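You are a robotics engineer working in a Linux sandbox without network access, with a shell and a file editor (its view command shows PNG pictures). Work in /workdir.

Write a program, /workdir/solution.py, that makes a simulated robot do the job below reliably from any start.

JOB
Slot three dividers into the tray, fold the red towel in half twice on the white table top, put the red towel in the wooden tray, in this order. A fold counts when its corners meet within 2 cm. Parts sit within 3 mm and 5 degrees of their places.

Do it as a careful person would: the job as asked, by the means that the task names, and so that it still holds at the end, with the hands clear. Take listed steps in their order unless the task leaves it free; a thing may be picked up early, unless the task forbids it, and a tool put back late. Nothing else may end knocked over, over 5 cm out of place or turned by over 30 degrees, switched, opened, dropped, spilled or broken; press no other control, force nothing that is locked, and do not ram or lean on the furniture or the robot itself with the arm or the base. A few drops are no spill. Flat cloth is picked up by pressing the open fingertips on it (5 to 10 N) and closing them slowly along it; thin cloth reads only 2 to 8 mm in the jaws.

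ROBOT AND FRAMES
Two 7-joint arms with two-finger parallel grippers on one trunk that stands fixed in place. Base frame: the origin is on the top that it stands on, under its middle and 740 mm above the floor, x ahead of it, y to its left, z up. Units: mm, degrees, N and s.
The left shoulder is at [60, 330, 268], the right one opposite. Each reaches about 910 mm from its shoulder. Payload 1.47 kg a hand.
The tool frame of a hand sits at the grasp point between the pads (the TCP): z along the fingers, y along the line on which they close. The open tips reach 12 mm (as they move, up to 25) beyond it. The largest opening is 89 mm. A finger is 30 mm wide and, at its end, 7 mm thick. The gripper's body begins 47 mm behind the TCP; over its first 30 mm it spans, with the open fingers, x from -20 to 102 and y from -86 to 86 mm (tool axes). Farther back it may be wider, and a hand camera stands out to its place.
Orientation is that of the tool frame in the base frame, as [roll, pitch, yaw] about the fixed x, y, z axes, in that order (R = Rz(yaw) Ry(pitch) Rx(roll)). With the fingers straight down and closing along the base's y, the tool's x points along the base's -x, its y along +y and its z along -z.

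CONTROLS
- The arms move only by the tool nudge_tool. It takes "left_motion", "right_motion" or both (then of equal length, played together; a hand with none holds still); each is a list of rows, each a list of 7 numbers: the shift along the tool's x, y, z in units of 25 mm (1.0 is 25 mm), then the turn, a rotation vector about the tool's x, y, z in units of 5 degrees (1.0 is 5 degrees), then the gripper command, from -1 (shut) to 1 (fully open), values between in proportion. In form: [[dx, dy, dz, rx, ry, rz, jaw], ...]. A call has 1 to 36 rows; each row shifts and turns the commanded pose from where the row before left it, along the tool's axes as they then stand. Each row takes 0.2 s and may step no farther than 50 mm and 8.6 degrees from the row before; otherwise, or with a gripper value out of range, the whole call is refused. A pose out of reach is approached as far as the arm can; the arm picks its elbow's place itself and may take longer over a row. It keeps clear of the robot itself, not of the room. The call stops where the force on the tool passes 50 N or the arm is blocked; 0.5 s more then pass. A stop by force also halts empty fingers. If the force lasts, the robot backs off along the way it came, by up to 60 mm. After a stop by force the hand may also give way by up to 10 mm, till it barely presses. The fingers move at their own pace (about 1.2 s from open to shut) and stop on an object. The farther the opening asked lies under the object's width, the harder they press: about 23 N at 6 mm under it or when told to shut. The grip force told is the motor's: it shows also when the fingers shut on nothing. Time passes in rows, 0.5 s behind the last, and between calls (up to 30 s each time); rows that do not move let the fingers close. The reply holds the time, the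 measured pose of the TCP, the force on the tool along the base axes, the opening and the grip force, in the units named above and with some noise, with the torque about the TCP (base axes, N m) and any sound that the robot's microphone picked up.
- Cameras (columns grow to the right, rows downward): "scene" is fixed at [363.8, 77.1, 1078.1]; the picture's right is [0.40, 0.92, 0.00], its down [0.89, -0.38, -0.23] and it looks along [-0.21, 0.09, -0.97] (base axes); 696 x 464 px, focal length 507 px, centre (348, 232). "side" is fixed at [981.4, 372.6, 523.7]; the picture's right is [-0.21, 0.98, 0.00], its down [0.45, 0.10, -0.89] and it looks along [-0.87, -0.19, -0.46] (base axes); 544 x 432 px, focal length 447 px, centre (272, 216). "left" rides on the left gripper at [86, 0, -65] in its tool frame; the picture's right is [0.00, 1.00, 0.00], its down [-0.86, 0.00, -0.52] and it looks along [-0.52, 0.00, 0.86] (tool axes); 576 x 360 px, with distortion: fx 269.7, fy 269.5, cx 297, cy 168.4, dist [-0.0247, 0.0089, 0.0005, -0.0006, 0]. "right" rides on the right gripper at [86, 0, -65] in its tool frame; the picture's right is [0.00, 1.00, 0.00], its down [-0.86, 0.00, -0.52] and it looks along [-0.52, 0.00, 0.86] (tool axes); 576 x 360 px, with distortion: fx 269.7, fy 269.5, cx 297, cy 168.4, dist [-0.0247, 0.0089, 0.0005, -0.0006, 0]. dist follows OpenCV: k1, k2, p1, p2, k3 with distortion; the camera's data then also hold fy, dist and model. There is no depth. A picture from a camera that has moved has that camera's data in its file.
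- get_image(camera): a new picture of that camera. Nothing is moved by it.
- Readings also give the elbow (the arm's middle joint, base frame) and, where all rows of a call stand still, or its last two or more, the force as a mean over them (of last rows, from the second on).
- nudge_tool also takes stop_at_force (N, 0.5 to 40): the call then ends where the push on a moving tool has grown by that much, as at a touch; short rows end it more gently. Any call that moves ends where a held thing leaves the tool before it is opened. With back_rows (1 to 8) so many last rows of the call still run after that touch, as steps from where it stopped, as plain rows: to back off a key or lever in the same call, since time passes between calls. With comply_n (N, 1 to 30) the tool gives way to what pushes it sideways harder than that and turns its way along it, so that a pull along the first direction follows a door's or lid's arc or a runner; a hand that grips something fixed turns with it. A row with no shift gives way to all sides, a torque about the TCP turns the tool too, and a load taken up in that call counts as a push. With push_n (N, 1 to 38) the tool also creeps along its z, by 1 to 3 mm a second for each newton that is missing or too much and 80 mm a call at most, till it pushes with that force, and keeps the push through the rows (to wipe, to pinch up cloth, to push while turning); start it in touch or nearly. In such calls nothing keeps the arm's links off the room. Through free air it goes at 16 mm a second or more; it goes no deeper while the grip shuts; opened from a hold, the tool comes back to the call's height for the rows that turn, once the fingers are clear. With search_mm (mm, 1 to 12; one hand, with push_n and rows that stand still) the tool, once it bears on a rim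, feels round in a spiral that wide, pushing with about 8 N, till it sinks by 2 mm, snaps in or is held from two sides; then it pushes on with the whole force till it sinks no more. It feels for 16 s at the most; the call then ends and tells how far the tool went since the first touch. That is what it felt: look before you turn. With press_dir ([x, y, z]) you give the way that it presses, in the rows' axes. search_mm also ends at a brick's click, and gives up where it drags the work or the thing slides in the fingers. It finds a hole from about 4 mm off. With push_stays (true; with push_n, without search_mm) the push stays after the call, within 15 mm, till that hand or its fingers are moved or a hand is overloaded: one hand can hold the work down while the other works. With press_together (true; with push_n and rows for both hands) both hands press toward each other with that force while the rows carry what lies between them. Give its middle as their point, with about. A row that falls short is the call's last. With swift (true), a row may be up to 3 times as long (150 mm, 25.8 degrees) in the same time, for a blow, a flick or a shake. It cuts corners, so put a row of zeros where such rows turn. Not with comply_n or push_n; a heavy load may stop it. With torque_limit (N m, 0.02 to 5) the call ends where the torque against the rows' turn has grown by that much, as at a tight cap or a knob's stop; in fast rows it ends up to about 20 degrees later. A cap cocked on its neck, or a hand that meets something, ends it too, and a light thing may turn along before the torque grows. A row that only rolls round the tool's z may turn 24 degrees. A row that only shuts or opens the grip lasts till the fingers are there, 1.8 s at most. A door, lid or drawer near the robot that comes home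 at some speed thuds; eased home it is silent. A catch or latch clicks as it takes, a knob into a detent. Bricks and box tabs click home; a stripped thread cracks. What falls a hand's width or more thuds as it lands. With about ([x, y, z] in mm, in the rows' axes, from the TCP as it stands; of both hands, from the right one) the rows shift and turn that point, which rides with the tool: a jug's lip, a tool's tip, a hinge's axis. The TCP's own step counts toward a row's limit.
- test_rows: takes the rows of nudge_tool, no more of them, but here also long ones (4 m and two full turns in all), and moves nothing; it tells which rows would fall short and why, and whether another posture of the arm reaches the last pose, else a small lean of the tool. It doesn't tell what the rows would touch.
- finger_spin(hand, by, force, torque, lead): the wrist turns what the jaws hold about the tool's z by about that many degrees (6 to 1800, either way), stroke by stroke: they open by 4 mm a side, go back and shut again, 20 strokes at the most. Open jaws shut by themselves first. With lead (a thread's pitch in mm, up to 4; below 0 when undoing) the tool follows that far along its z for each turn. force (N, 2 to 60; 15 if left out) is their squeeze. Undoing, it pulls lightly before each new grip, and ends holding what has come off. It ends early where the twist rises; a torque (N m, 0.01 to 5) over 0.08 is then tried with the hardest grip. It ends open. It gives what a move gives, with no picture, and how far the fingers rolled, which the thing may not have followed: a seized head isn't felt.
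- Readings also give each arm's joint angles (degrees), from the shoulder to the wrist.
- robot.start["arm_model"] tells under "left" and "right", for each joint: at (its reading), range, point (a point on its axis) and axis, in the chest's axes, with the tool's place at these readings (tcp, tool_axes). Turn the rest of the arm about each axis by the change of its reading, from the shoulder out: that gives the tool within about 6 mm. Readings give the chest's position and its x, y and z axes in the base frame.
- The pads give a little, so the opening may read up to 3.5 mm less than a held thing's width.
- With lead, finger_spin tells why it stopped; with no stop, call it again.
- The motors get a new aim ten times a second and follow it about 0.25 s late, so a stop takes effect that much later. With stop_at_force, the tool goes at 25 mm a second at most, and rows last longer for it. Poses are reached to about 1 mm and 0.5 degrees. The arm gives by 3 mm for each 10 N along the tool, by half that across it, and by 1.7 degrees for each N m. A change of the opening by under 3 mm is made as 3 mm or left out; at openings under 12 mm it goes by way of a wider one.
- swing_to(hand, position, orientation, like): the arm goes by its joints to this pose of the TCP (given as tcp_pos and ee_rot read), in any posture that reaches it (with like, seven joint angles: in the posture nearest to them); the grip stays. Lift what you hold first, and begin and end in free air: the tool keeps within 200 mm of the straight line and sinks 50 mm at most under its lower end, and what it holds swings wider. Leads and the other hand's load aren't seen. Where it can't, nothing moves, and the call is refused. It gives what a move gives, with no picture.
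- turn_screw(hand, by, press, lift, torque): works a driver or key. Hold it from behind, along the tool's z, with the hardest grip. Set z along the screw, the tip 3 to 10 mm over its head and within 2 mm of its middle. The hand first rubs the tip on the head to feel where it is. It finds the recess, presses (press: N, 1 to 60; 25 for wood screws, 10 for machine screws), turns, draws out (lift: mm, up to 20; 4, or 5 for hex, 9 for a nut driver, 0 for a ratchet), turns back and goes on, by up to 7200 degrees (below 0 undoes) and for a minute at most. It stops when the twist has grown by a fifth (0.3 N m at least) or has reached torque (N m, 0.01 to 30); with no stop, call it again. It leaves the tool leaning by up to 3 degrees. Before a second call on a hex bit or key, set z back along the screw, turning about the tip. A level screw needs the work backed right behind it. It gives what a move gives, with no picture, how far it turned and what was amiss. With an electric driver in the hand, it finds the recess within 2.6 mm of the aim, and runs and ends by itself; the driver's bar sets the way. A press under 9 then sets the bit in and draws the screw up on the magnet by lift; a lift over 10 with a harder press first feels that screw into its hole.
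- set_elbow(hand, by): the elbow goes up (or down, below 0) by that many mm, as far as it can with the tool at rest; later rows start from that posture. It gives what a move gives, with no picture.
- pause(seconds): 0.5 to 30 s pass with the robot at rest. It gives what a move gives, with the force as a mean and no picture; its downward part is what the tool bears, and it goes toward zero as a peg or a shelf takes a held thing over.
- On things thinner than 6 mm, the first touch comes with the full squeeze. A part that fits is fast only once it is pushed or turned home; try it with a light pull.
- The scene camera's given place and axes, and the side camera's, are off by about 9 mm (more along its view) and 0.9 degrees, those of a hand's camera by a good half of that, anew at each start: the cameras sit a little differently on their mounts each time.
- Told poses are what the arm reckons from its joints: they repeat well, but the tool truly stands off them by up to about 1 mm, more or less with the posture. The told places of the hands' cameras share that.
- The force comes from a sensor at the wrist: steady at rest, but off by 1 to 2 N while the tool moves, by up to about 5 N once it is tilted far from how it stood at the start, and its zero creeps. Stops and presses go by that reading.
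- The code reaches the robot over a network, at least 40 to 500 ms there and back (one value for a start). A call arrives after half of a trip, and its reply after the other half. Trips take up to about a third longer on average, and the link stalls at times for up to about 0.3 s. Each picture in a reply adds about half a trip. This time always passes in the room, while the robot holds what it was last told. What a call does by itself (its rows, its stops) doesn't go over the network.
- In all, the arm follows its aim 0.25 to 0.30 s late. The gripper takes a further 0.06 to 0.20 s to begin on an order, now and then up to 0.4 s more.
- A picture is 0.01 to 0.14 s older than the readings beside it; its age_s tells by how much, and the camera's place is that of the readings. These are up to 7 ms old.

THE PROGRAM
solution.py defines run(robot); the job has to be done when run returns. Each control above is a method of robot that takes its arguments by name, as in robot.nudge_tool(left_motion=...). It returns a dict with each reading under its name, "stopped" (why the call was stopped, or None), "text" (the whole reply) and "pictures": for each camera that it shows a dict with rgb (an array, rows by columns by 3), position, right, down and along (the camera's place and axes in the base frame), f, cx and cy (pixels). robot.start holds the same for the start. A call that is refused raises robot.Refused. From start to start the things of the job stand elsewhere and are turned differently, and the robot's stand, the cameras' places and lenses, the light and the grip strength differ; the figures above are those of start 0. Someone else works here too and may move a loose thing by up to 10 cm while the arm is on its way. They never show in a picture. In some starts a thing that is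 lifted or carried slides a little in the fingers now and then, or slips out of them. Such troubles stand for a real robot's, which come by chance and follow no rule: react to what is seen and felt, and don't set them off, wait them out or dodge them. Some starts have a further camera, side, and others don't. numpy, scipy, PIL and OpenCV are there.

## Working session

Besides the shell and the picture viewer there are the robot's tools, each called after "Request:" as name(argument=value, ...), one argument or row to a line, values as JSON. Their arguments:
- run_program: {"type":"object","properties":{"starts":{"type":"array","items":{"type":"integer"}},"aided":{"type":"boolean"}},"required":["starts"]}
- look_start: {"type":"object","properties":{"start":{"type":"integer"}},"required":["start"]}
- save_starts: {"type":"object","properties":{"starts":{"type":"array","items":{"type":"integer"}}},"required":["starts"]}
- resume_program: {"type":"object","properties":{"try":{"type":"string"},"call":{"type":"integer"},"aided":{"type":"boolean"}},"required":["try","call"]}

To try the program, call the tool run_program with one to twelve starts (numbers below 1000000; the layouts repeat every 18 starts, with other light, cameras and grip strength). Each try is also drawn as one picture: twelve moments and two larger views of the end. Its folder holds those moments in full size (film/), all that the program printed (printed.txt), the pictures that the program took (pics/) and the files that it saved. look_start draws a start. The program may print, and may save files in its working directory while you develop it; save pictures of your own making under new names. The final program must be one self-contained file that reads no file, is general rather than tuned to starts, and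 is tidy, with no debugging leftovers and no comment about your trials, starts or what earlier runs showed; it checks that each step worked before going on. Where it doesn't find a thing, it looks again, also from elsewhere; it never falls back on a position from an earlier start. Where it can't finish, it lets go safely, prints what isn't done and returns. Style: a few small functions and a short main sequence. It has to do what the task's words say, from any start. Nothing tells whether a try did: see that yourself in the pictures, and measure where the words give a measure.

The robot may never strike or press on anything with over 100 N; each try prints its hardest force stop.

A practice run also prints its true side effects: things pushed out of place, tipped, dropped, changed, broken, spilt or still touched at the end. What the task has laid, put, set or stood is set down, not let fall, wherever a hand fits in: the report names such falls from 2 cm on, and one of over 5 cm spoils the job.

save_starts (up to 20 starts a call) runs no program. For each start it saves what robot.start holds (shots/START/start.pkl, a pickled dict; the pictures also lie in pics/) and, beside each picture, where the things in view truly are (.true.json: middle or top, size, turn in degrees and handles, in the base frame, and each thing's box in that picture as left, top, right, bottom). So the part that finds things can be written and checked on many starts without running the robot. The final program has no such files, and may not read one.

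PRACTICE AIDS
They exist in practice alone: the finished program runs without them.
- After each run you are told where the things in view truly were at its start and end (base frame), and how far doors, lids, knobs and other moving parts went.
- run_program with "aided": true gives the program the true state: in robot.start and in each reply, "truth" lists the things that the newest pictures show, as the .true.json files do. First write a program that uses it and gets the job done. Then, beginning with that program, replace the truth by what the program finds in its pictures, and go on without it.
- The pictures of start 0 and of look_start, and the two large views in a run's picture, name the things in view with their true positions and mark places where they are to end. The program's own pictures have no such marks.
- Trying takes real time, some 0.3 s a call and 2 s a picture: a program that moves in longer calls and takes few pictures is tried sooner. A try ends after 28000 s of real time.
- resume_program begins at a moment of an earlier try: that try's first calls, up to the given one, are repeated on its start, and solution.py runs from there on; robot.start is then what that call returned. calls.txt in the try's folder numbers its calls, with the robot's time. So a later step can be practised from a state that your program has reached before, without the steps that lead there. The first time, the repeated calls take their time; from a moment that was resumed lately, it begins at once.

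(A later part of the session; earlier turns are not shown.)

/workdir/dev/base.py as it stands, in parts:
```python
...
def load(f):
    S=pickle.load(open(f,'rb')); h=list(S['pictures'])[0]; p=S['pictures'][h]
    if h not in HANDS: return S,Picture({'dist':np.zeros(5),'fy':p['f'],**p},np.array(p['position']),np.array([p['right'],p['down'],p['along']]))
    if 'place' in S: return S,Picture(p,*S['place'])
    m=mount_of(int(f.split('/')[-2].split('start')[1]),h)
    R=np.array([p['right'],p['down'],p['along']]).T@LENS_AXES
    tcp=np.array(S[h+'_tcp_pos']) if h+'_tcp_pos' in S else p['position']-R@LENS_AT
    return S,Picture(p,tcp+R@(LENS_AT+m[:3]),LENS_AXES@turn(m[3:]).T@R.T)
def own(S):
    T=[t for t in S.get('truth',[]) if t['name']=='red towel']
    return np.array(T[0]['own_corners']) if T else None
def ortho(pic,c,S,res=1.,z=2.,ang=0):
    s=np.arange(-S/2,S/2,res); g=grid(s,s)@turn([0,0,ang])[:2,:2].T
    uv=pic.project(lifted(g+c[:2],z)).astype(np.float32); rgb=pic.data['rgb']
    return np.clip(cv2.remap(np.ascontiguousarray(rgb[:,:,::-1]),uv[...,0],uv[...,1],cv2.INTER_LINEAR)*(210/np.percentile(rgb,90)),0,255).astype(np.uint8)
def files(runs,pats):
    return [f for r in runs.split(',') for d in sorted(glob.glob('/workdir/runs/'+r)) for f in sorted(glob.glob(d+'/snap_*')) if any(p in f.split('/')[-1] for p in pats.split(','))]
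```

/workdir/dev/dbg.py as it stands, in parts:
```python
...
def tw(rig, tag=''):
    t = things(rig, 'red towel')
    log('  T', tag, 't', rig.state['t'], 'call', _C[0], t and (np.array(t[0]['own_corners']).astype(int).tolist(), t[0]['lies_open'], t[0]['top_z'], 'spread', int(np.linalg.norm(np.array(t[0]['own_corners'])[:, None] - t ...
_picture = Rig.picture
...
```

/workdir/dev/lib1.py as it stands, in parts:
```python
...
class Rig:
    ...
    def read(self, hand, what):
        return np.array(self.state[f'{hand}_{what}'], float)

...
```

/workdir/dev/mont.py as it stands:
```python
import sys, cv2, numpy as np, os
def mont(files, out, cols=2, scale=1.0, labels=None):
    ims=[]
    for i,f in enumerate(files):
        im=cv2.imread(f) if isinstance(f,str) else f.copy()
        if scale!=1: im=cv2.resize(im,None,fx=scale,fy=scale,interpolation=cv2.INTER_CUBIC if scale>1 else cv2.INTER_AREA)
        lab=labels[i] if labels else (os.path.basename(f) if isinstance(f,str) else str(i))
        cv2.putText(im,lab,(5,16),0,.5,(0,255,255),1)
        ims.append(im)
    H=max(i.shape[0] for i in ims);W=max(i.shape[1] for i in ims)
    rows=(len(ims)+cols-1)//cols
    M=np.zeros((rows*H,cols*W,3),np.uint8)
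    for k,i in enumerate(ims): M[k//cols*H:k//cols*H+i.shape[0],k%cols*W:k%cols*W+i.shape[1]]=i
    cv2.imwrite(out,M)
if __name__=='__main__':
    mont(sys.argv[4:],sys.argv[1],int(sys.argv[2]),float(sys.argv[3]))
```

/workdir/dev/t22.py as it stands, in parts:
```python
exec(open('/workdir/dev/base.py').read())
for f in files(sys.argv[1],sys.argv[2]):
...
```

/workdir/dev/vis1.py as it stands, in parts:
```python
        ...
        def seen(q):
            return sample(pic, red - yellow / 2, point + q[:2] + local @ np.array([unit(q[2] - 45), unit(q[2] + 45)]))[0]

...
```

View /workdir/view/a.png

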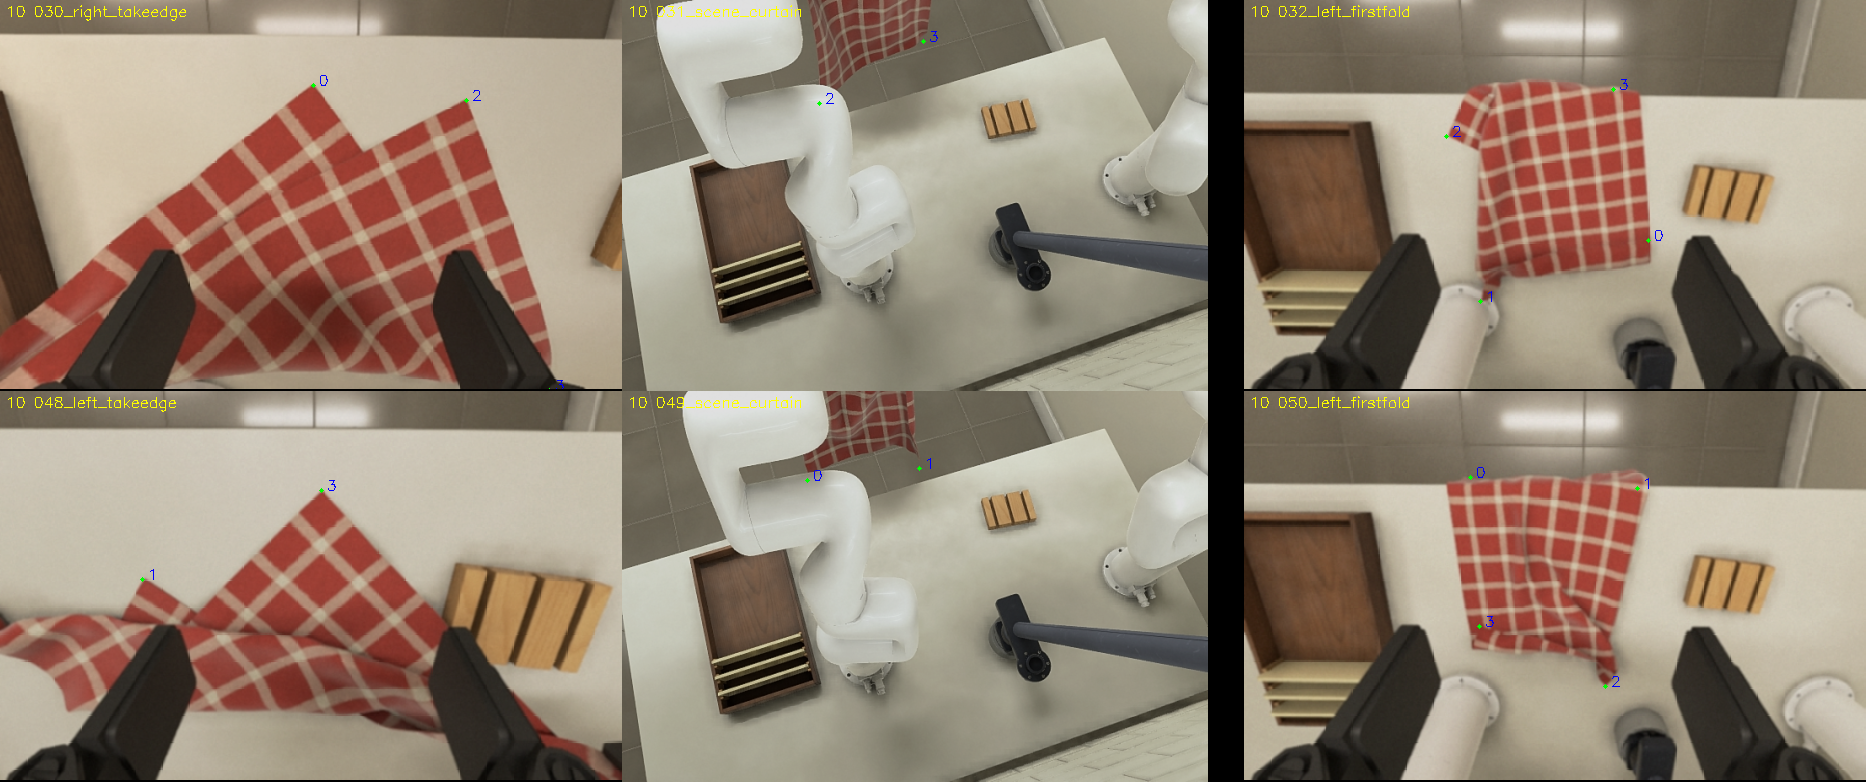

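```bash
cd /workdir; ls shots | tr '\n' ' '; cat > dev/t23.py <<'E'
exec(open('/workdir/dev/base.py').read())
ims=[];labs=[];seen=set()
for f in files('0[3-9]*','findtowel,takeup,survey'):
    st=int(f.split('/')[-2].split('start')[1]); S,pic=load(f); C=own(S)
    if st in seen or C is None or S['t']>260 or [t for t in S['truth'] if t['name']=='red towel'][0]['lies_open']>.35: continue
    seen.add(st); c=C[:,:2].mean(0); im=ortho(pic,c,380,1.25,4).copy()
    for i,p in enumerate(C):
        u,v=((p[:2]-c+190)/1.25).astype(int)[::-1].tolist(); cv2.circle(im,(u,v),2,(0,255,0),-1); cv2.putText(im,str(i),(u+5,v),0,.5,(255,0,0),1)
    ims.append(im); labs.append(str(st))
print(labs); mont(ims,'/workdir/view/a.png',6,1,labs)
E
python3 dev/t23.py
```

```text
0 1 10 11 12 13 14 15 16 17 2 3 4 5 6 7 8 9 ['11', '12', '17', '3', '0', '10']
```

View /workdir/view/a.png

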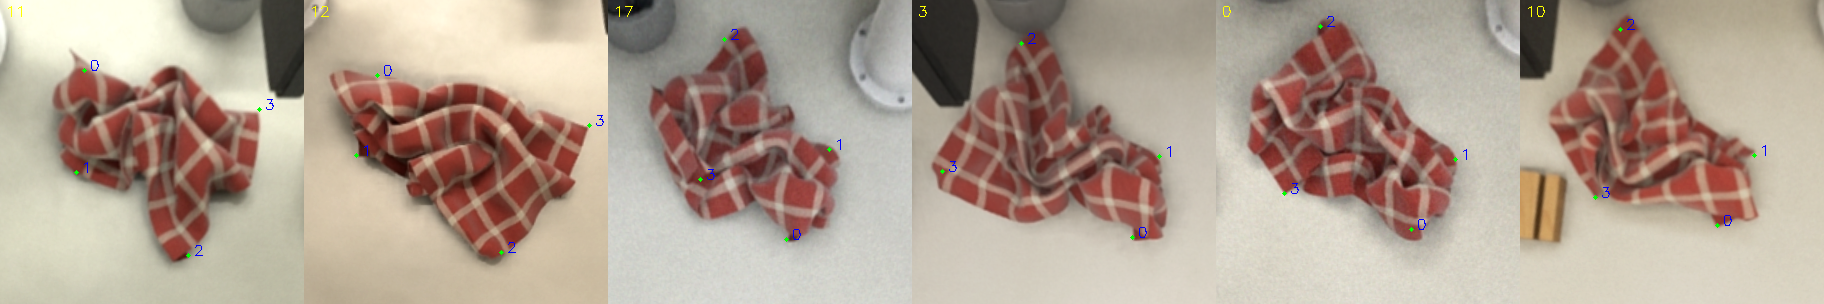

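```bash
cd /workdir/dev; wc -l *.py | tail -60; cat tow.py
```

```text
    15 t11.py
    15 t12.py
     4 t13.py
    20 t14.py
     7 t15.py
     6 t16.py
     9 t17.py
     8 t18.py
    17 t19.py
    69 t2.py
    17 t20.py
    13 t21.py
     7 t22.py
    10 t23.py
    43 t3.py
    23 t4.py
    14 t5.py
    31 t6.py
    16 t7.py
     9 t8.py
    13 t9.py
    21 tc.py
   340 tow.py
   110 tow0.py
   270 tow1.py
   246 tow2.py
   344 tow3.py
   342 tow4.py
   145 tv.py
   136 tv3.py
    88 tv_old.py
    72 vis0.py
    86 vis1.py
    25 x1.py
    37 x10.py
    16 x11.py
    20 x12.py
    16 x13.py
    19 x14.py
     6 x15.py
     9 x16.py
    16 x17.py
    28 x18.py
    19 x2.py
    23 x3.py
    46 x4.py
    14 x5.py
    27 x6.py
     7 x7.py
    19 x8.py
    25 x9.py
    31 xf.py
    29 xi.py
    23 xl.py
    36 xp.py
    60 xr.py
    65 xr2.py
    24 xs.py
     8 zz.py
  4720 total


# ---------------------------------------------------------------- handling the towel
# `side` is 1 where the tray stands on the left and -1 where it stands on the right.
MIDDLE = 150.       # of the free part of the table, toward the tray


def abreast(x, middle, span, z, splay=85.):
    return {hand: [x, middle + SIDE[hand] * span / 2, z, SIDE[hand] * splay] for hand in HANDS}


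def carry(rig, waypoints, step=14.):
    """Move the hands that hold the towel through waypoints."""
    for goals in waypoints:
        need(rig.move(goals, step) and all(map(rig.holds, goals)), 'the towel slipped or was out of reach')


def pinch(rig, spots, span, force, toward=(0., 0.), roll=0., most=OPEN):
    """Press open fingertips on the cloth and close them along it; `spots` gives x, y, heading and maybe pitch for each hand."""
    def at(z):
        return {hand: np.r_[spot[:2], z, np.r_[spot[2:], 0][:2], roll * np.dot(toward, unit(spot[2] + 90))] for hand, spot in spots.items()}

    for hand in spots:
        rig.jaw[hand] = span
        rig.swing(hand, at(120)[hand])
    need(rig.move(at(48), 25), 'the hand did not reach the towel')
    rig.move(at(8), 4, stop_at_force=4)
    rig.grip(dict.fromkeys(spots, span), 4, push_n=force)
    if rig.grip(dict.fromkeys(spots, 0), 13, np.multiply(toward, span / 2 - 2), 1.3 * roll, push_n=force):
        rig.grip(dict.fromkeys(spots, 0), 3, push_n=force)
    show(rig, 'closed') #D
    for _ in range(3):
        jammed = [hand for hand in spots if rig.read(hand, 'gripper_width') > most]
        if jammed:
            rig.move({hand: rig.pose(hand) + [0, 0, 3, 0, 0, 0] for hand in jammed})
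            rig.grip(dict.fromkeys(jammed, 23), 3, np.multiply(toward, 6))
            rig.grip(dict.fromkeys(jammed, 23), 3, push_n=force)
            rig.grip(dict.fromkeys(jammed, 0), 6, np.multiply(toward, -5), push_n=force)
            show(rig, 'again') #D
    rig.move({hand: np.r_[rig.pose(hand)[:2], pose[2:5]] for hand, pose in at(48).items()}, 8)
    show(rig, 'pinched') #D
    return all(map(rig.holds, spots))


def stretch(rig, middle, span, most, height):
    """Lift the towel with both hands and part them until it is taut; gives their distance."""
    def pull():
        return (rig.read('right', 'wrist_force')[1] - rig.read('left', 'wrist_force')[1]) / 2

    carry(rig, [abreast(350, middle, span, height)], 25)
    slack = pull()
    while span < most and pull() < slack + .8:
        span += 6
        carry(rig, [abreast(350, middle, span, height)])
    show(rig, f'taut {span}') #D
    return span - 6


def find_towel(rig, side):
    """A point well inside the towel, wherever it lies."""
    near, far = HANDS[::side]
    for hand, spot in ((near, [400, 150 * side]), (near, [330, 520 * side]), (far, [400, -250 * side])):
        rig.park(OTHER[hand])
        try:
            outline = np.float32(towel_outline(rig.look(hand, spot, 450), 12))
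        except Setback:
            continue
        spots = [p for p in grid(np.arange(0, 560, 10), np.arange(-700, 700, 10)).reshape(-1, 2) if np.linalg.norm(p - SHOULDER[near]) > 210]
        return max(spots, key=lambda p: cv2.pointPolygonTest(outline, p, True))
    raise Setback('the towel is not in view')


def take_up(rig, side):
    """Get the towel into one hand, from any state."""
    near, far = HANDS[::side]
    if len(rig.holders()) == 2:
        back = max(0, min(rig.pose(hand)[0] for hand in HANDS) - 320)
        rig.move({hand: rig.pose(hand) - np.eye(6)[0] * back for hand in HANDS}, 20)
        rig.grip({far: OPEN})
    for hand in (far, near):
        rig.shift(hand, max(180, rig.pose(hand)[2]))
    if rig.holders():
        return
    xy = find_towel(rig, side)
    heading = bearing(xy - SHOULDER[near])
    rig.park(far)
    rig.swing(near, [*xy, 130, heading])
    for z in (52, 42):
        rig.grip({near: 50})
        rig.move({near: [*xy, z, heading]}, 15)
        rig.grip({near: 0})
        show(rig, 'heap') #D
        if rig.holds(near):
            return
    need(pinch(rig, {near: [*xy, heading]}, 70, 8), 'the towel was not caught')


def hang(rig, hand, axis, twisted=0.):
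    carry(rig, [{hand: [*axis, 690, bearing(axis - SHOULDER[hand]) + twisted, 20]}], 30)


def take_lowest(rig, hand, axis, misses):
    """Take the lowest tip of the hanging towel between the pads; gives its height, or None."""
    def view(heading, height):
        rig.swing(hand, [*(axis + 170 * unit(heading)), height, heading, -60])
        return rig.picture(hand)

    headings, twists = SIDE[hand] * np.array([97, 76, 55]), np.roll([0, 65, -65, 30, -30], -2 * misses)
    hang(rig, OTHER[hand], axis, twists[0] * SIDE[hand])
    pic = view(headings[1], 360)
    rays = hanging_tips(pic)
    if not len(rays):
        return None
    height = pic.position[2] + rays[0, 2] / np.linalg.norm(rays[0, :2]) * np.linalg.norm(axis - pic.position[:2])
    for i, widest in enumerate((33, 48, 48)):
        if i:
            hang(rig, OTHER[hand], axis, twists[i] * SIDE[hand])
            rig.call('pause', seconds=3.)
        found = lowest_tip([view(heading, np.clip(height + 75, 260, 500)) for heading in headings], axis)
        log('lowest', found) #D
        if found:
            tip, ahead = found[0], unit(headings)[0]
            widths = np.where((tip[0] + 340 * ahead < 570) & (tip[0] + 200 * ahead > 275), found[1], 99)
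            if min(widths) < widest:
                break
    if not found:
        return None
    heading = headings[np.argmin(widths)]
    rig.move({hand: [*(tip[:2] + 90 * unit(heading)), tip[2] + 10, heading, -90]})
    rig.move({hand: [*(tip[:2] + 5 * unit(heading)), tip[2] + 10, heading, -90]}, 25)
    rig.grip({hand: 0})
    rig.shift(hand, tip[2] + 40, 20)
    show(rig, 'air') #D
    return tip[2] if rig.holds(hand) else None


def take_diagonal(rig, side):
    """Pass the towel from hand to hand by its lowest tip until two opposite corners are held."""
    axis, misses = np.array([310, 70 * side]), 0
    for _ in range(8):
        need(rig.holders(), 'the towel slipped')
        holder = rig.holders()[0]
        helper = OTHER[holder]
        rig.grip({helper: OPEN})
        rig.park(helper)
        rig.shift(holder, max(250, rig.pose(holder)[2]))
        height = take_lowest(rig, helper, axis, misses)
        if height is None:
            misses += 1
            continue
        length = 690 - height
        log('length', length) #D
        if length > 495:
            return
        rig.move(abreast(340, axis[1], length - 20, 450), 30)
        rig.move({holder: [340, axis[1] + SIDE[holder] * .35 * length, 450 - .3 * length, 85 * SIDE[holder]],
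                  helper: [340, axis[1] - SIDE[holder] * .35 * length, 450 + .3 * length, 85 * SIDE[helper]]}, 30)
        if rig.holds(helper):
            rig.grip({holder: OPEN})
    raise Setback('two opposite corners were not caught')


def free_corner(rig, hand):
    """The corner that lies farthest out on the table beside a hand that holds the towel's diagonal, or None."""
    (x, y), pic = rig.pose(hand)[:2], rig.picture(hand)
    near = [tip for tip, _ in tips(towel_outline(pic)) if tip[0] > x + 40 and 110 < abs(tip[1] - y) < 265]
    return corner_near(pic, max(near, key=lambda tip: tip[0]), OTHER[hand]) if near else None


def take_edge(rig, side):
    """From the diagonal, lay a third corner out and take it, so that a short edge is held; gives each hand's corner."""
    middle = 140 * side
    carry(rig, [abreast(350, middle, 490, 400)], 25)
    carry(rig, [abreast(x, middle, 524, z) for x, z in ((545, 305), (300, 172), (260, 130))], 16)
    free = {hand: corner for hand in HANDS if (corner := free_corner(rig, hand))}
    log('free', free) #D
    need(free, 'no third corner lay free')
    # The far hand's corner ends on top, where corners 0 and 2 stay flat best.
    keeper = min(free, key=lambda hand: free[hand].flaw + .5 * (free[hand].name % 2 == (SIDE[hand] == side)))
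    taker, spot = OTHER[keeper], free[keeper].point
    rig.move({taker: [215 + 45 * side * SIDE[taker], middle + SIDE[taker] * 175, 70, 85 * SIDE[taker]]}, 20)
    rig.grip({taker: 45})
    rig.shift(taker, 170)
    for opening, force, flaw in ((40, 7, 1.3), (46, 9, 1.7), (52, 10, 1.7)):
        corner = corner_near(rig.look(taker, spot + [10, 0], 240, 0, 15), spot, taker)
        log('corner', corner) #D
        need(corner.flaw < flaw, 'no third corner lay free')
        spot, heading = corner.point, corner.inward + 180 + 45 * SIDE[taker]
        inset = np.array([20, 10 + opening / 2]) + .7 * max(0, corner.gap - 5)
        if pinch(rig, {taker: [*(spot + quadrant(heading) @ (inset * [-1, SIDE[taker]])), heading]}, opening, force):
            return {taker: corner.name, keeper: corner.name ^ 1}
    raise Setback('the third corner was not caught')


def let_go(rig, middle):
    rig.grip(dict.fromkeys(HANDS, 60))
    rig.move(abreast(280, middle, 420, 260, 45))


def lay_out(rig, middle):
    """Lay the towel, held by a short edge, flat on the table by drawing it backward."""
    carry(rig, [abreast(350, middle, 200, 200, 70)], 25)
    span = stretch(rig, middle, 246, 318, 480)
    need(span < 312, 'a long edge was taken for a short one')
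    carry(rig, [abreast(550, middle, span, 462)], 20)
    rig.call('pause', seconds=1.5)
    truth(rig, 'curtain') #D
    carry(rig, [abreast(x, middle, span, z, 80) for x, z in ((545, 420), (190, 70))], 28)
    let_go(rig, middle)


def front_end(rig, hand, pic, middle):
    """How far ahead the laid towel reaches, counting a part that hangs over the table's edge."""
    def front(pic):
        outline = towel_outline(pic)
        return outline[np.abs(outline[:, 1] - middle) < 25, 0].max(initial=0)

    x = front(pic)
    beyond = pick(pic.colour[0], pic.project(lifted(grid([x + 20], middle + np.arange(-60, 60, 10)), 0)))
    log('front', x, np.median(beyond)) #D
    if np.median(beyond) > -.4 or x > 490:
        return x
    seeming = np.clip(front(rig.look(hand, [x + 155, middle], 115, 0, -25)) - x, 0, 100)
    log('seeming', seeming) #D
    return x + 115 * seeming / (155 - seeming) - 7


def first_fold(rig, side, names):
    """Pinch the middles of both long edges, lift the towel so that its halves hang together, and lay it down."""
    near, far = HANDS[::side]
    middle = MIDDLE * side
    rig.park(far)
    pic = rig.look(near, [460, middle], 450, 0, 14)
    outline = towel_outline(pic)
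    across = outline[np.abs(outline[:, 0] - 400) < 20, 1].mean()
    ends = stripe_ends(pic, outline, np.array([front_end(rig, near, pic, across) - LONG / 2, across]))
    heading, width = bearing(ends['left'] - ends['right']) - 90, np.linalg.norm(ends['left'] - ends['right']) + 45
    log('ends', ends, heading, width) #D
    need(abs(width - SHORT) < 28 and abs(heading) < 15, 'the towel did not lie flat')
    spots = {hand: [*(end + unit(heading) * (4 if names[hand] > 1 else -4)), heading + 90 * SIDE[hand]] for hand, end in ends.items()}
    rig.swing(near, abreast(280, middle, 420, 260, 45)[near])
    need(pinch(rig, spots, 46, 8), 'the long edges were not caught')
    span = stretch(rig, middle, 265, 300, 270)
    carry(rig, [abreast(515, middle, span, 250)])
    rig.call('pause', seconds=2.)
    truth(rig, 'double') #D
    carry(rig, [abreast(x, middle, span, z) for x, z in ((295, 130), (220, 40))])
    let_go(rig, middle)


def second_fold(rig, side):
    """Pinch both ends of the doubled towel's far edge and lay that edge on the near one."""
    near, far = HANDS[::side]
    out, inset, pitch, tilt = {near: -1, far: 1}, {near: 8, far: 40}, {near: 0, far: -10}, {near: .5, far: 1}
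    rig.park(far)
    outline = towel_outline(rig.look(near, [380, MIDDLE * side], 360), 3)
    centre, heading, size, filled = rectangle(outline)
    log('rect', centre, heading, size, filled) #D
    need(np.all(np.abs(size - [LONG / 2, SHORT + 5]) < [11, 18]) and filled > .95, 'the first fold was not true')
    ends = {hand: outer_corner(outline, np.diag([out[hand], -side])) for hand in out}
    spots = {hand: [*(ends[hand] + [-inset[hand] * out[hand], 23 * side]), 90 - 90 * out[hand], pitch[hand]] for hand in out}
    need(pinch(rig, spots, 52, 7, (0, side), 3, 7.5), 'the doubled edge was not caught')
    span, reach = rig.pose(far)[0] - rig.pose(near)[0], ends[far][0] - rig.pose(far)[0]
    bite = np.mean([(rig.pose(hand)[1] - ends[hand][1]) * side for hand in out])
    aim = {near: np.array([208., 190 * side]), far: np.array([208. + span, 190 * side])}

    def at(short, z, roll=0):
        return {hand: [*(aim[hand] - [0, short * side]), z, 90 - 90 * out[hand], pitch[hand], -roll * side * out[hand] * tilt[hand]] for hand in out}

    carry(rig, [at(180, 95), at(200, 162), at(162, 135), at(100, 85)])
    seen = {hand: outer_corner(towel_outline(rig.picture(hand)), np.diag([out[hand], side])) for hand in out}
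    log('seen', seen, 'bite', bite) #D
    need(abs(seen[far][1] - aim[far][1]) < 60, 'the doubled towel did not lie flat')
    aim = {far: seen[far] - [reach, 0], near: np.array([seen[far][0] - reach - span, seen[near][1]])}
    carry(rig, [at(bite + 16, 58, 15), at(bite - 8, 38, 25)], 8)
    rig.grip(dict.fromkeys(HANDS, 30), 3)
    rig.move(at(bite - 12, 85, 10), 10)
    rig.move(at(90, 220))
    rig.park(far)


def see_packet(rig, hand, spot, z, heading=0.):
    """The twice folded towel as seen from above a spot."""
    pic = rig.look(hand, spot + 62 * unit(heading), 340, heading)
    centre, heading, size, filled = rectangle(towel_outline(pic, z))
    log('packet', centre, heading, size, filled) #D
    return pic, centre, heading, size


def smooth_corner(rig, side, name):
    """Stroke the edge that the fingers have turned back flat again; gives the folded towel's middle, heading and size."""
    hand, centre = HANDS[::side][0], np.array([320, 125 * side])
    for inside, behind, tip in ((55, 64, 9), (12, 45, 7.5), (None, 0, 0)):
        pic, centre, heading, size = see_packet(rig, hand, centre, 6)
        ways = quadrant(heading) * [1, side]
        corner, short = corner_stack(pic, ways, name, 9)
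        log('stack', corner, short) #D
        if inside is None or inside < 50 and short[1] < 8:
            return centre, heading, size
        rig.jaw[hand] = 0
        rig.swing(hand, [*(corner - ways @ [inside, behind]), 100, heading])
        rig.grip({hand: 0})
        for across, z, step in ((-behind, 25.5 + tip, 16), (40, 25.5 + tip, 8), (40, 80, 20)):
            rig.move({hand: [*(corner + ways @ [-inside, across]), z, heading]}, step)


def fold_towel(rig, side):
    """Fold the towel twice on the table; gives its middle, heading and size, and the name of the corner that lies on top."""
    take_up(rig, side)
    take_diagonal(rig, side)
    names = take_edge(rig, side)
    log('names', names) #D
    lay_out(rig, MIDDLE * side)
    first_fold(rig, side, names)
    second_fold(rig, side)
    top = names[HANDS[::side][1]]
    return *smooth_corner(rig, side, top), top


def stow_towel(rig, tray, centre, heading, size, name):
    """Take the folded towel by the end that has no corners and draw it in over the tray's front, so that it trails flat."""
    side = int(np.sign(tray.middle[1]))
    hand, place, ahead = HANDS[::side][0], tray.middle - 52 * unit(tray.heading), heading_near(tray.heading, 0)
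    spot, onward = centre - (size[0] / 2 - 38) * unit(heading), unit(heading)
    need(pinch(rig, {hand: [*spot, heading + 90 * side]}, 56, 10, onward), 'the folded towel was not caught')

    def at(x, z):
        return {hand: [*(place + x * unit(ahead)), z, ahead + 90 * side]}

    front = (tray.middle - place) @ unit(ahead) + 230
    carry(rig, [{hand: [*(spot + x * onward), z, heading + 90 * side]} for x, z in ((50, 130), (140, 250))])
    truth(rig, 'hanging') #D
    carry(rig, [{hand: [place[0] + front, 300 * side, 280, 90 * side]}, at(front, 280), at(front, 220)], 20)
    carry(rig, [at(92, 165), at(17, 100), at(-38, 48)], 12)
    rig.move(at(-38, 25), 4, stop_at_force=3)
    truth(rig, 'laid') #D
    rig.grip({hand: 56}, 10, -24 * unit(ahead), push_n=4)
    rig.shift(hand, 130, 14)
    pic, centre, heading, size = see_packet(rig, hand, place, 12, 90 * side)
    log('stack', *corner_stack(pic, quadrant(heading) * [1, side], name, 15)) #D
```

```bash
cd /workdir/dev; cat lib1.py tv.py
```

```text
from collections import namedtuple
from functools import cached_property
from itertools import chain, product

import numpy as np
import cv2
from scipy.ndimage import gaussian_filter1d, map_coordinates, minimum_filter1d
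from scipy.optimize import least_squares
from scipy.spatial.transform import Rotation

HANDS = ('left', 'right')
SHOULDER = {'left': np.array([60., 330.]), 'right': np.array([60., -330.])}
OTHER = {'left': 'right', 'right': 'left'}
SIDE = {'left': 1, 'right': -1}
OPEN = 89.


class Setback(Exception):
    """A step that didn't work out."""


def need(condition, otherwise):
    if not condition:
        raise Setback(otherwise)


def wrap(angle, period=360.):
    return (angle + period / 2) % period - period / 2


def heading_near(line, heading):
    """Of a line's two ways, the one nearer to a heading."""
    return heading + wrap(line - heading, 180)


def bearing(v):
    return np.degrees(np.arctan2(v[1], v[0]))


def unit(angle):
    return np.array([np.cos(np.radians(angle)), np.sin(np.radians(angle))])


def quadrant(angle):
    """A way and the way to its left, as columns."""
    return unit(angle + np.array([0, 90]))


def attitude(heading, pitch=0., roll=0.):
    """Tool axes: fingers down, camera side toward `heading`, fingers swung that way by `pitch` and to its left by `roll`."""
    return Rotation.from_euler('ZXY', [heading, 180 + roll, pitch], degrees=True).as_matrix()


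def angles_of(axes):
    heading, roll, pitch = Rotation.from_matrix(axes @ attitude(0)).as_euler('ZXY', degrees=True)
    return np.array([heading, -pitch, roll])


def full(pose):
    return np.r_[pose, 0., 0.][:6]


def lean(hand, point):
    """Outward tilt of the tool for points that an upright tool doesn't reach."""
    v = point[:2] - SHOULDER[hand]
    beyond = max(0., np.hypot(np.hypot(*v) - 76, point[2] - 22) - 625)
    within = max(0., np.interp(point[2], [40, 160], [215, 290]) - np.hypot(*v)) * min(1., 1.3 * unit(bearing(v))[0] ** 2)
    return Rotation.from_rotvec(np.r_[unit(bearing(v) - 90), 0] * (.28 * beyond - .2 * within), degrees=True).as_matrix()


def tool_axes(hand, pose):
    return lean(hand, pose) @ attitude(*pose[3:])


def pose_of(hand, point, axes):
    return np.r_[point, angles_of(lean(hand, point).T @ axes)]


class Rig:
    def __init__(self, robot):
        self.robot, self.state = robot, robot.start
        self.jaw = {hand: OPEN for hand in HANDS}
        self.mount = {}

    def call(self, name, **args):
        reply = getattr(self.robot, name)(**args)
        if 't' in reply:
            self.state = reply
        return reply

    def read(self, hand, what):
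        return np.array(self.state[f'{hand}_{what}'], float)

    def holds(self, hand):
        return self.jaw[hand] == 0 and self.read(hand, 'gripper_width') > .45

    def holders(self):
        return [hand for hand in HANDS if self.holds(hand)]

    def axes(self, hand):
        return Rotation.from_euler('xyz', self.read(hand, 'ee_rot'), degrees=True).as_matrix()

    def pose(self, hand):
        """[x, y, z, heading, pitch, roll]"""
        return pose_of(hand, self.read(hand, 'tcp_pos'), self.axes(hand))

    def polar(self, hand, pose):
        v = pose[:2] - SHOULDER[hand]
        return np.array([np.hypot(*v), bearing(v), pose[2], wrap(pose[3] - bearing(v)), *pose[4:]])

    def path(self, hand, goal, arc, n):
        a, b = self.polar(hand, self.pose(hand)), self.polar(hand, goal)
        s = np.linspace(0, 1, n + 1)[:, None]
        q = a + (b - a) * s
        xy = SHOULDER[hand] + q[:, :1] * unit(q[:, 1]).T if arc else self.pose(hand)[:2] * (1 - s) + goal[:2] * s
        return np.c_[xy, q[:, 2], q[:, 1] + q[:, 3], q[:, 4:]]

    def follow(self, paths, **options):
        """Run the hands through lists of poses, in step."""
        frames = {hand: [(self.read(hand, 'tcp_pos'), self.axes(hand))] + [(pose[:3], tool_axes(hand, pose)) for pose in path]
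                  for hand, path in paths.items()}
        legs = [[(q - p, R, Rotation.from_matrix(R.T @ Q).as_rotvec(degrees=True)) for (p, R), (q, Q) in zip(f, f[1:])]
                for f in frames.values()]
        rows = []
        for leg in zip(*legs):
            n = int(max(max(np.linalg.norm(shift) / 49, np.linalg.norm(spin) / 8.4) for shift, _, spin in leg)) + 1
            rows += [[np.r_[shift @ R @ turn(spin * i / n) / 25 / n, spin / 5 / n, 2 * self.jaw[hand] / OPEN - 1].tolist()
                      for hand, (shift, R, spin) in zip(paths, leg)] for i in range(n)]
        for i in range(0, len(rows), 36):
            motions = {f'{hand}_motion': list(motion) for hand, motion in zip(paths, zip(*rows[i:i + 36]))}
            stopped = self.call('nudge_tool', **motions, **options)['stopped']
            if stopped:
                return stopped

    def move(self, goals, step=45., arc=False, **options):
        """Move hands to their goals together, straight or round their shoulders; tells whether they got there."""
        goals = {hand: full(goal) for hand, goal in goals.items()}
        for _ in range(3):
            legs = np.concatenate([np.diff(self.path(hand, goal, arc, 20), axis=0) for hand, goal in goals.items()])
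            n = int(20 * max(np.linalg.norm(legs[:, :3], axis=1).max() / step, np.abs(legs[:, 3:]).sum(1).max() / 7.5)) + 1
            holding = self.holders()
            stopped = self.follow({hand: self.path(hand, goal, arc, n)[1:] for hand, goal in goals.items()}, **options)
            if not stopped or 'left the tool' not in stopped or self.holders() != holding:
                break
        return not stopped and all(np.linalg.norm(self.pose(hand)[:3] - goal[:3]) < 15 for hand, goal in goals.items())

    def shift(self, hand, z, step=30., **options):
        pose = self.pose(hand)
        pose[2] = z
        return self.move({hand: pose}, step, **options)

    def posture(self, hand, pose):
        """Joint angles for a pose, with the elbow in the upright plane through the shoulder."""
        model = self.robot.start['arm_model'][hand]
        points, axes = np.array(model['point']), np.array(model['axis'])
        target = pose[:3] - self.robot.start['chest position']

        def miss(free):
            turns = Rotation.from_rotvec(axes * (np.insert(free, 2, 0) - model['at'])[:, None], degrees=True).as_matrix()
            p, R = np.array(model['tcp']), np.array(model['tool_axes']).T
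            for point, turn in zip(points[::-1], turns[::-1]):
                p, R = point + turn @ (p - point), turn @ R
            return np.r_[p - target, 100 * (R - tool_axes(hand, pose)).ravel()]

        sign = -axes[0, 2]
        _, azimuth, _, twist = self.polar(hand, pose)[:4]
        return np.insert(least_squares(miss, [-sign * azimuth, -10, 130, 0, 60, sign * twist]).x, 2, 0)

    def swing(self, hand, goal, spin=0.):
        """Go to a pose by the joints, or straight in from the free middle; `spin` turns the shoulder under an upright upper arm."""
        def reached(pose):
            angles = Rotation.from_matrix(tool_axes(hand, pose)).as_euler('xyz', degrees=True)
            like = self.posture(hand, pose) + spin * np.array([1, 0, -1, 0, 0, 0, 0])
            try:
                return self.call('swing_to', hand=hand, position=pose[:3].tolist(), orientation=angles.tolist(), like=like.tolist())
            except self.robot.Refused as e:
                log('REFUSED', hand, pose, e) #D
                return None

        goal = full(goal)
        sweep = abs(self.polar(hand, goal)[1] - self.polar(hand, self.pose(hand))[1])
        if not all(map(reached, self.path(hand, goal, True, int(sweep // 70) + 1)[1:])):
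            if goal[1] * SIDE[hand] < 0:
                reached(np.r_[270, .35 * goal[1], max(goal[2], 170), goal[3:]])
            self.move({hand: goal}, arc=goal[1] * SIDE[hand] > 0, stop_at_force=10)

    def grip(self, openings, rows=1, drift=(0., 0.), roll=0., **options):
        """Set the jaws, while the hands shift by `drift` on the level and the fingers swing that way by `roll`."""
        motions = {}
        for hand, opening in openings.items():
            shift = np.r_[drift, 0] @ self.axes(hand) / 25 / rows
            steps = np.linspace(self.jaw[hand], opening, rows + 1)[1:]
            motions[f'{hand}_motion'] = [np.r_[shift, roll * np.sign(shift[1]) / 5 / rows, 0, 0, 2 * s / OPEN - 1].tolist() for s in steps]
            self.jaw[hand] = opening
        return self.call('nudge_tool', **motions, **options)['stopped']

    def calibrate(self):
        """Park the hands and find out how their cameras sit."""
        for hand in sorted(HANDS, key=lambda hand: -SIDE[hand] * self.pose(hand)[1]):
            self.park(hand)
            self.mount[hand] = find_mount([shot['pictures'][hand] for shot in (self.robot.start, self.call('get_image', camera=hand))])[0]

    def picture(self, hand):
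        data = self.call('get_image', camera=hand)['pictures'][hand]
        tool, mount = np.array([data['right'], data['down'], data['along']]).T @ LENS_AXES, self.mount[hand]
        return Picture(data, self.read(hand, 'tcp_pos') + tool @ (LENS_AT + mount[:3]), LENS_AXES @ (tool @ turn(mount[3:])).T)

    def look(self, hand, spot, height, heading=0., pitch=12.):
        """Picture from `height` above `spot`, between the open fingers."""
        if self.jaw[hand] != OPEN:
            self.grip({hand: OPEN})
        self.swing(hand, [*(np.r_[spot[:2], height] - attitude(heading, pitch) @ LENS_AT), heading, pitch])
        return self.picture(hand)

    def park(self, hand):
        self.swing(hand, [*(SHOULDER[hand] + 300 * unit(30 * SIDE[hand])), 400, 0, 10])

    def stand_clear(self, hand):
        """Park with the upper arm upright, which leaves the most room beside the arm's foot."""
        pose = [*(SHOULDER[hand] + 460 * unit(20 * SIDE[hand])), 440, 20 * SIDE[hand]]
        if np.linalg.norm(self.pose(hand)[:3] - pose[:3]) > 10:
            self.swing(hand, pose, 85 * SIDE[hand])


# ---------------------------------------------------------------- seeing the towel
LONG, SHORT, CHECK = 430., 320., 45.
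MARGINS = ((39, 29), (39, 19), (29, 19), (29, 29))    # per corner: first stripe along its long and its short edge
Corner = namedtuple('Corner', 'point inward name flaw gap')


def lifted(xy, z):
    return np.concatenate([xy, np.full(np.shape(xy)[:-1] + (1,), z)], -1)


def grid(xs, ys):
    return np.stack(np.meshgrid(xs, ys, indexing='ij'), -1).astype(float)


def redness(pic, xy, z=2.):
    _, red, yellow = pic.colour
    return pick(red - yellow * .8, pic.project(lifted(xy, z)))


def towel_outline(pic, z=2.):
    """The towel's outline at height z, a point every millimetre."""
    xy = grid(np.arange(-100, 650, 1.), np.arange(-760, 760, 1.))
    mask = (redness(pic, xy, z) > .42).astype(np.uint8)
    mask = cv2.morphologyEx(mask, cv2.MORPH_OPEN, np.ones((3, 3)))
    mask = cv2.morphologyEx(mask, cv2.MORPH_CLOSE, cv2.getStructuringElement(cv2.MORPH_ELLIPSE, (23, 23)))
    contours = [c for c in cv2.findContours(mask, cv2.RETR_EXTERNAL, cv2.CHAIN_APPROX_NONE)[0] if cv2.contourArea(c) > 900]
    need(contours, 'the towel is not in view')
    contour = max(contours, key=cv2.contourArea)[:, 0]
    points = gaussian_filter1d(xy[contour[:, 1], contour[:, 0]], 1., axis=0, mode='wrap')
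    way = np.r_[0, np.cumsum(np.linalg.norm(np.diff(points, axis=0), axis=1))]
    points = np.stack([np.interp(np.arange(way[-1]), way, c) for c in points.T], 1)
    return points[::int(np.sign(cv2.contourArea(points.astype(np.float32), True)))]


def tips(outline, arm=30):
    """The outline's sharp convex points, each with the bearing that leads inward."""
    behind, ahead = np.roll(outline, arm, 0) - outline, np.roll(outline, -arm, 0) - outline
    angle = (bearing(behind.T) - bearing(ahead.T)) % 360
    sharp = (angle == minimum_filter1d(angle, arm + 5, mode='wrap')) & (angle < 135)
    return zip(outline[sharp], (bearing(ahead.T) + angle / 2)[sharp])


def plaid(s, first):
    """Redness at distance s inside an edge whose first stripe lies at `first`."""
    return (.25 + .75 * np.clip((np.abs(wrap(s - first, CHECK)) - 5.2) / 4 + .5, 0, 1)) * np.clip(s / 3 + .5, 0, 1)


def corner_near(pic, spot, hand):
    """The tip of the outline near a spot that best matches one of the towel's corners; `flaw` is under 1 for a true one."""
    s, wide = np.arange(-14, 72., 2), np.arange(-52, 86., 2)
    mask = np.float32((s[:, None] + s > 30) | (np.minimum(s[:, None], s) < -2))
    kinds = [(name, np.float32(np.outer(*[plaid(s, first) for first in margins[::SIDE[hand]]]))) for name, margins in enumerate(MARGINS)]
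    outline, found = towel_outline(pic), [Corner(spot, 0, 0, np.inf, 0)]
    for tip, inward in tips(outline):
        for angle in inward + np.arange(-26, 27, 2) if np.linalg.norm(tip - spot) < 70 else ():
            ways = quadrant(angle - 45).T
            patch = np.nan_to_num(redness(pic, tip + grid(wide, wide) @ ways), nan=.6)
            patch = np.float32(np.clip(patch / max(.5, np.percentile(patch[30:, 30:], 80)), 0, 1))
            power = cv2.matchTemplate(patch ** 2, mask, cv2.TM_CCORR)
            for name, pattern in kinds:
                errors = power - 2 * cv2.matchTemplate(patch, pattern * mask, cv2.TM_CCORR) + np.sum(pattern ** 2 * mask)
                error, _, at, _ = cv2.minMaxLoc(errors)
                point = tip + (2 * np.array(at[::-1]) + wide[0] - s[0]) @ ways
                found.append(Corner(point, wrap(angle), name, np.sqrt(max(error, 0) / mask.sum()) / .15,
                                    np.linalg.norm(outline - point, axis=1).min()))
    return min(found, key=lambda corner: corner.flaw)


def red_mask(pic):
    """The largest red patch of a picture, with its pale stripes filled in."""
    _, red, yellow = pic.colour
    red = cv2.medianBlur(red - 1.2 * np.maximum(yellow, 0), 3)
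    mask = cv2.morphologyEx(np.uint8(red > .13), cv2.MORPH_CLOSE, cv2.getStructuringElement(cv2.MORPH_ELLIPSE, (11, 11)))
    labels = cv2.connectedComponents(mask)[1]
    sizes = np.bincount(labels[red > .45], minlength=1)
    sizes[0] = 200
    return (labels == sizes.argmax()) & (mask > 0)


def hanging_tips(pic):
    """Rays to the lowest points of the towel, lowest first, in a picture that is upside down."""
    mask = red_mask(pic)
    rows = gaussian_filter1d(np.where(mask.any(0), mask.argmax(0), 360.), .7) + 1e-6 * np.arange(mask.shape[1])
    columns = np.flatnonzero((rows == minimum_filter1d(rows, 25)) & mask.any(0))
    pixels = sorted(((u, mask[:, u].argmax()) for u in columns), key=lambda pixel: pixel[1])[:4]
    return pic.rays(pixels) if pixels else []


def lowest_tip(pics, axis):
    """The lowest tip of a towel that hangs about an upright axis, and how wide it looks in each picture; or None."""
    points = [meeting([pic.position for pic in pics], rays) for rays in product(*map(hanging_tips, pics))]
    points = [(tip[2] + 5 * miss, tip) for tip, miss in points if miss < 12 and np.linalg.norm(tip[:2] - axis) < 140]
    if not points:
        return None
    tip = min(points, key=lambda point: point[0])[1]
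    across = np.arange(-45, 46.)[:, None]
    return tip, [np.nansum(pick(np.float32(red_mask(pic)), pic.project(tip + [0, 0, 25] + across * pic.axes[0]))) for pic in pics]


def stripe_place(profile, s):
    """Where a profile of redness, sampled at the places s, has its pale stripes; and how clear they are."""
    wave = np.mean((np.mean(profile) - profile) * np.exp(2j * np.pi * s / CHECK)) / np.mean(profile)
    return np.angle(wave) / 2 / np.pi * CHECK, abs(wave)


def stripe_ends(pic, outline, point):
    """For each hand, where the cross stripe nearest to a point comes within 20 mm of the towel's long edge on that side."""
    def centred(at):
        s = np.arange(-CHECK, CHECK)
        place, clear = stripe_place(redness(pic, at + grid(s, np.arange(-15, 16, 3))).mean(1), s)
        log('stripe', at, place, clear) #D
        need(clear > .08, 'the towel did not lie flat')
        return at + [place, 0]

    ends = dict.fromkeys(HANDS, centred(point))
    for hand, _ in product(HANDS, range(9)):
        room = cv2.pointPolygonTest(np.float32(outline), ends[hand], True) - 20
        ends[hand] = centred(ends[hand] + [0, SIDE[hand] * min(room, 25)])
    return ends


def outer_corner(outline, ways):
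    """Where the outline's outermost edges toward two ways (columns) meet."""
    way = outline @ ways
    tip = way[way.sum(1).argmax()]
    return ways @ np.percentile(way[np.linalg.norm(way - tip, axis=1) < 35], 85, axis=0)


def rectangle(outline):
    """Middle, heading and size of the smallest rectangle round an outline, and the share of it that is filled."""
    heading = wrap(cv2.minAreaRect(np.float32(outline))[2], 90)
    low, high = np.percentile(outline @ quadrant(heading), [8, 92], axis=0)
    return quadrant(heading) @ (low + high) / 2, heading, high - low, cv2.contourArea(np.float32(outline)) / np.prod(high - low)


def corner_stack(pic, ways, name, z):
    """The folded towel's outer corner toward two ways (columns), and how far short of it corner `name` lies on top."""
    way = towel_outline(pic, z) @ ways
    tip = way[way.sum(1).argmax()]
    edges = way[np.linalg.norm(way - tip, axis=1) < 35].max(0)
    s = np.arange(CHECK) + 14
    patch = redness(pic, (edges - grid(s, s)) @ ways.T, z)
    return ways @ edges, np.array([stripe_place(patch.mean(1 - i), s - MARGINS[name][i] - 14)[0] + 14 for i in (0, 1)])
```

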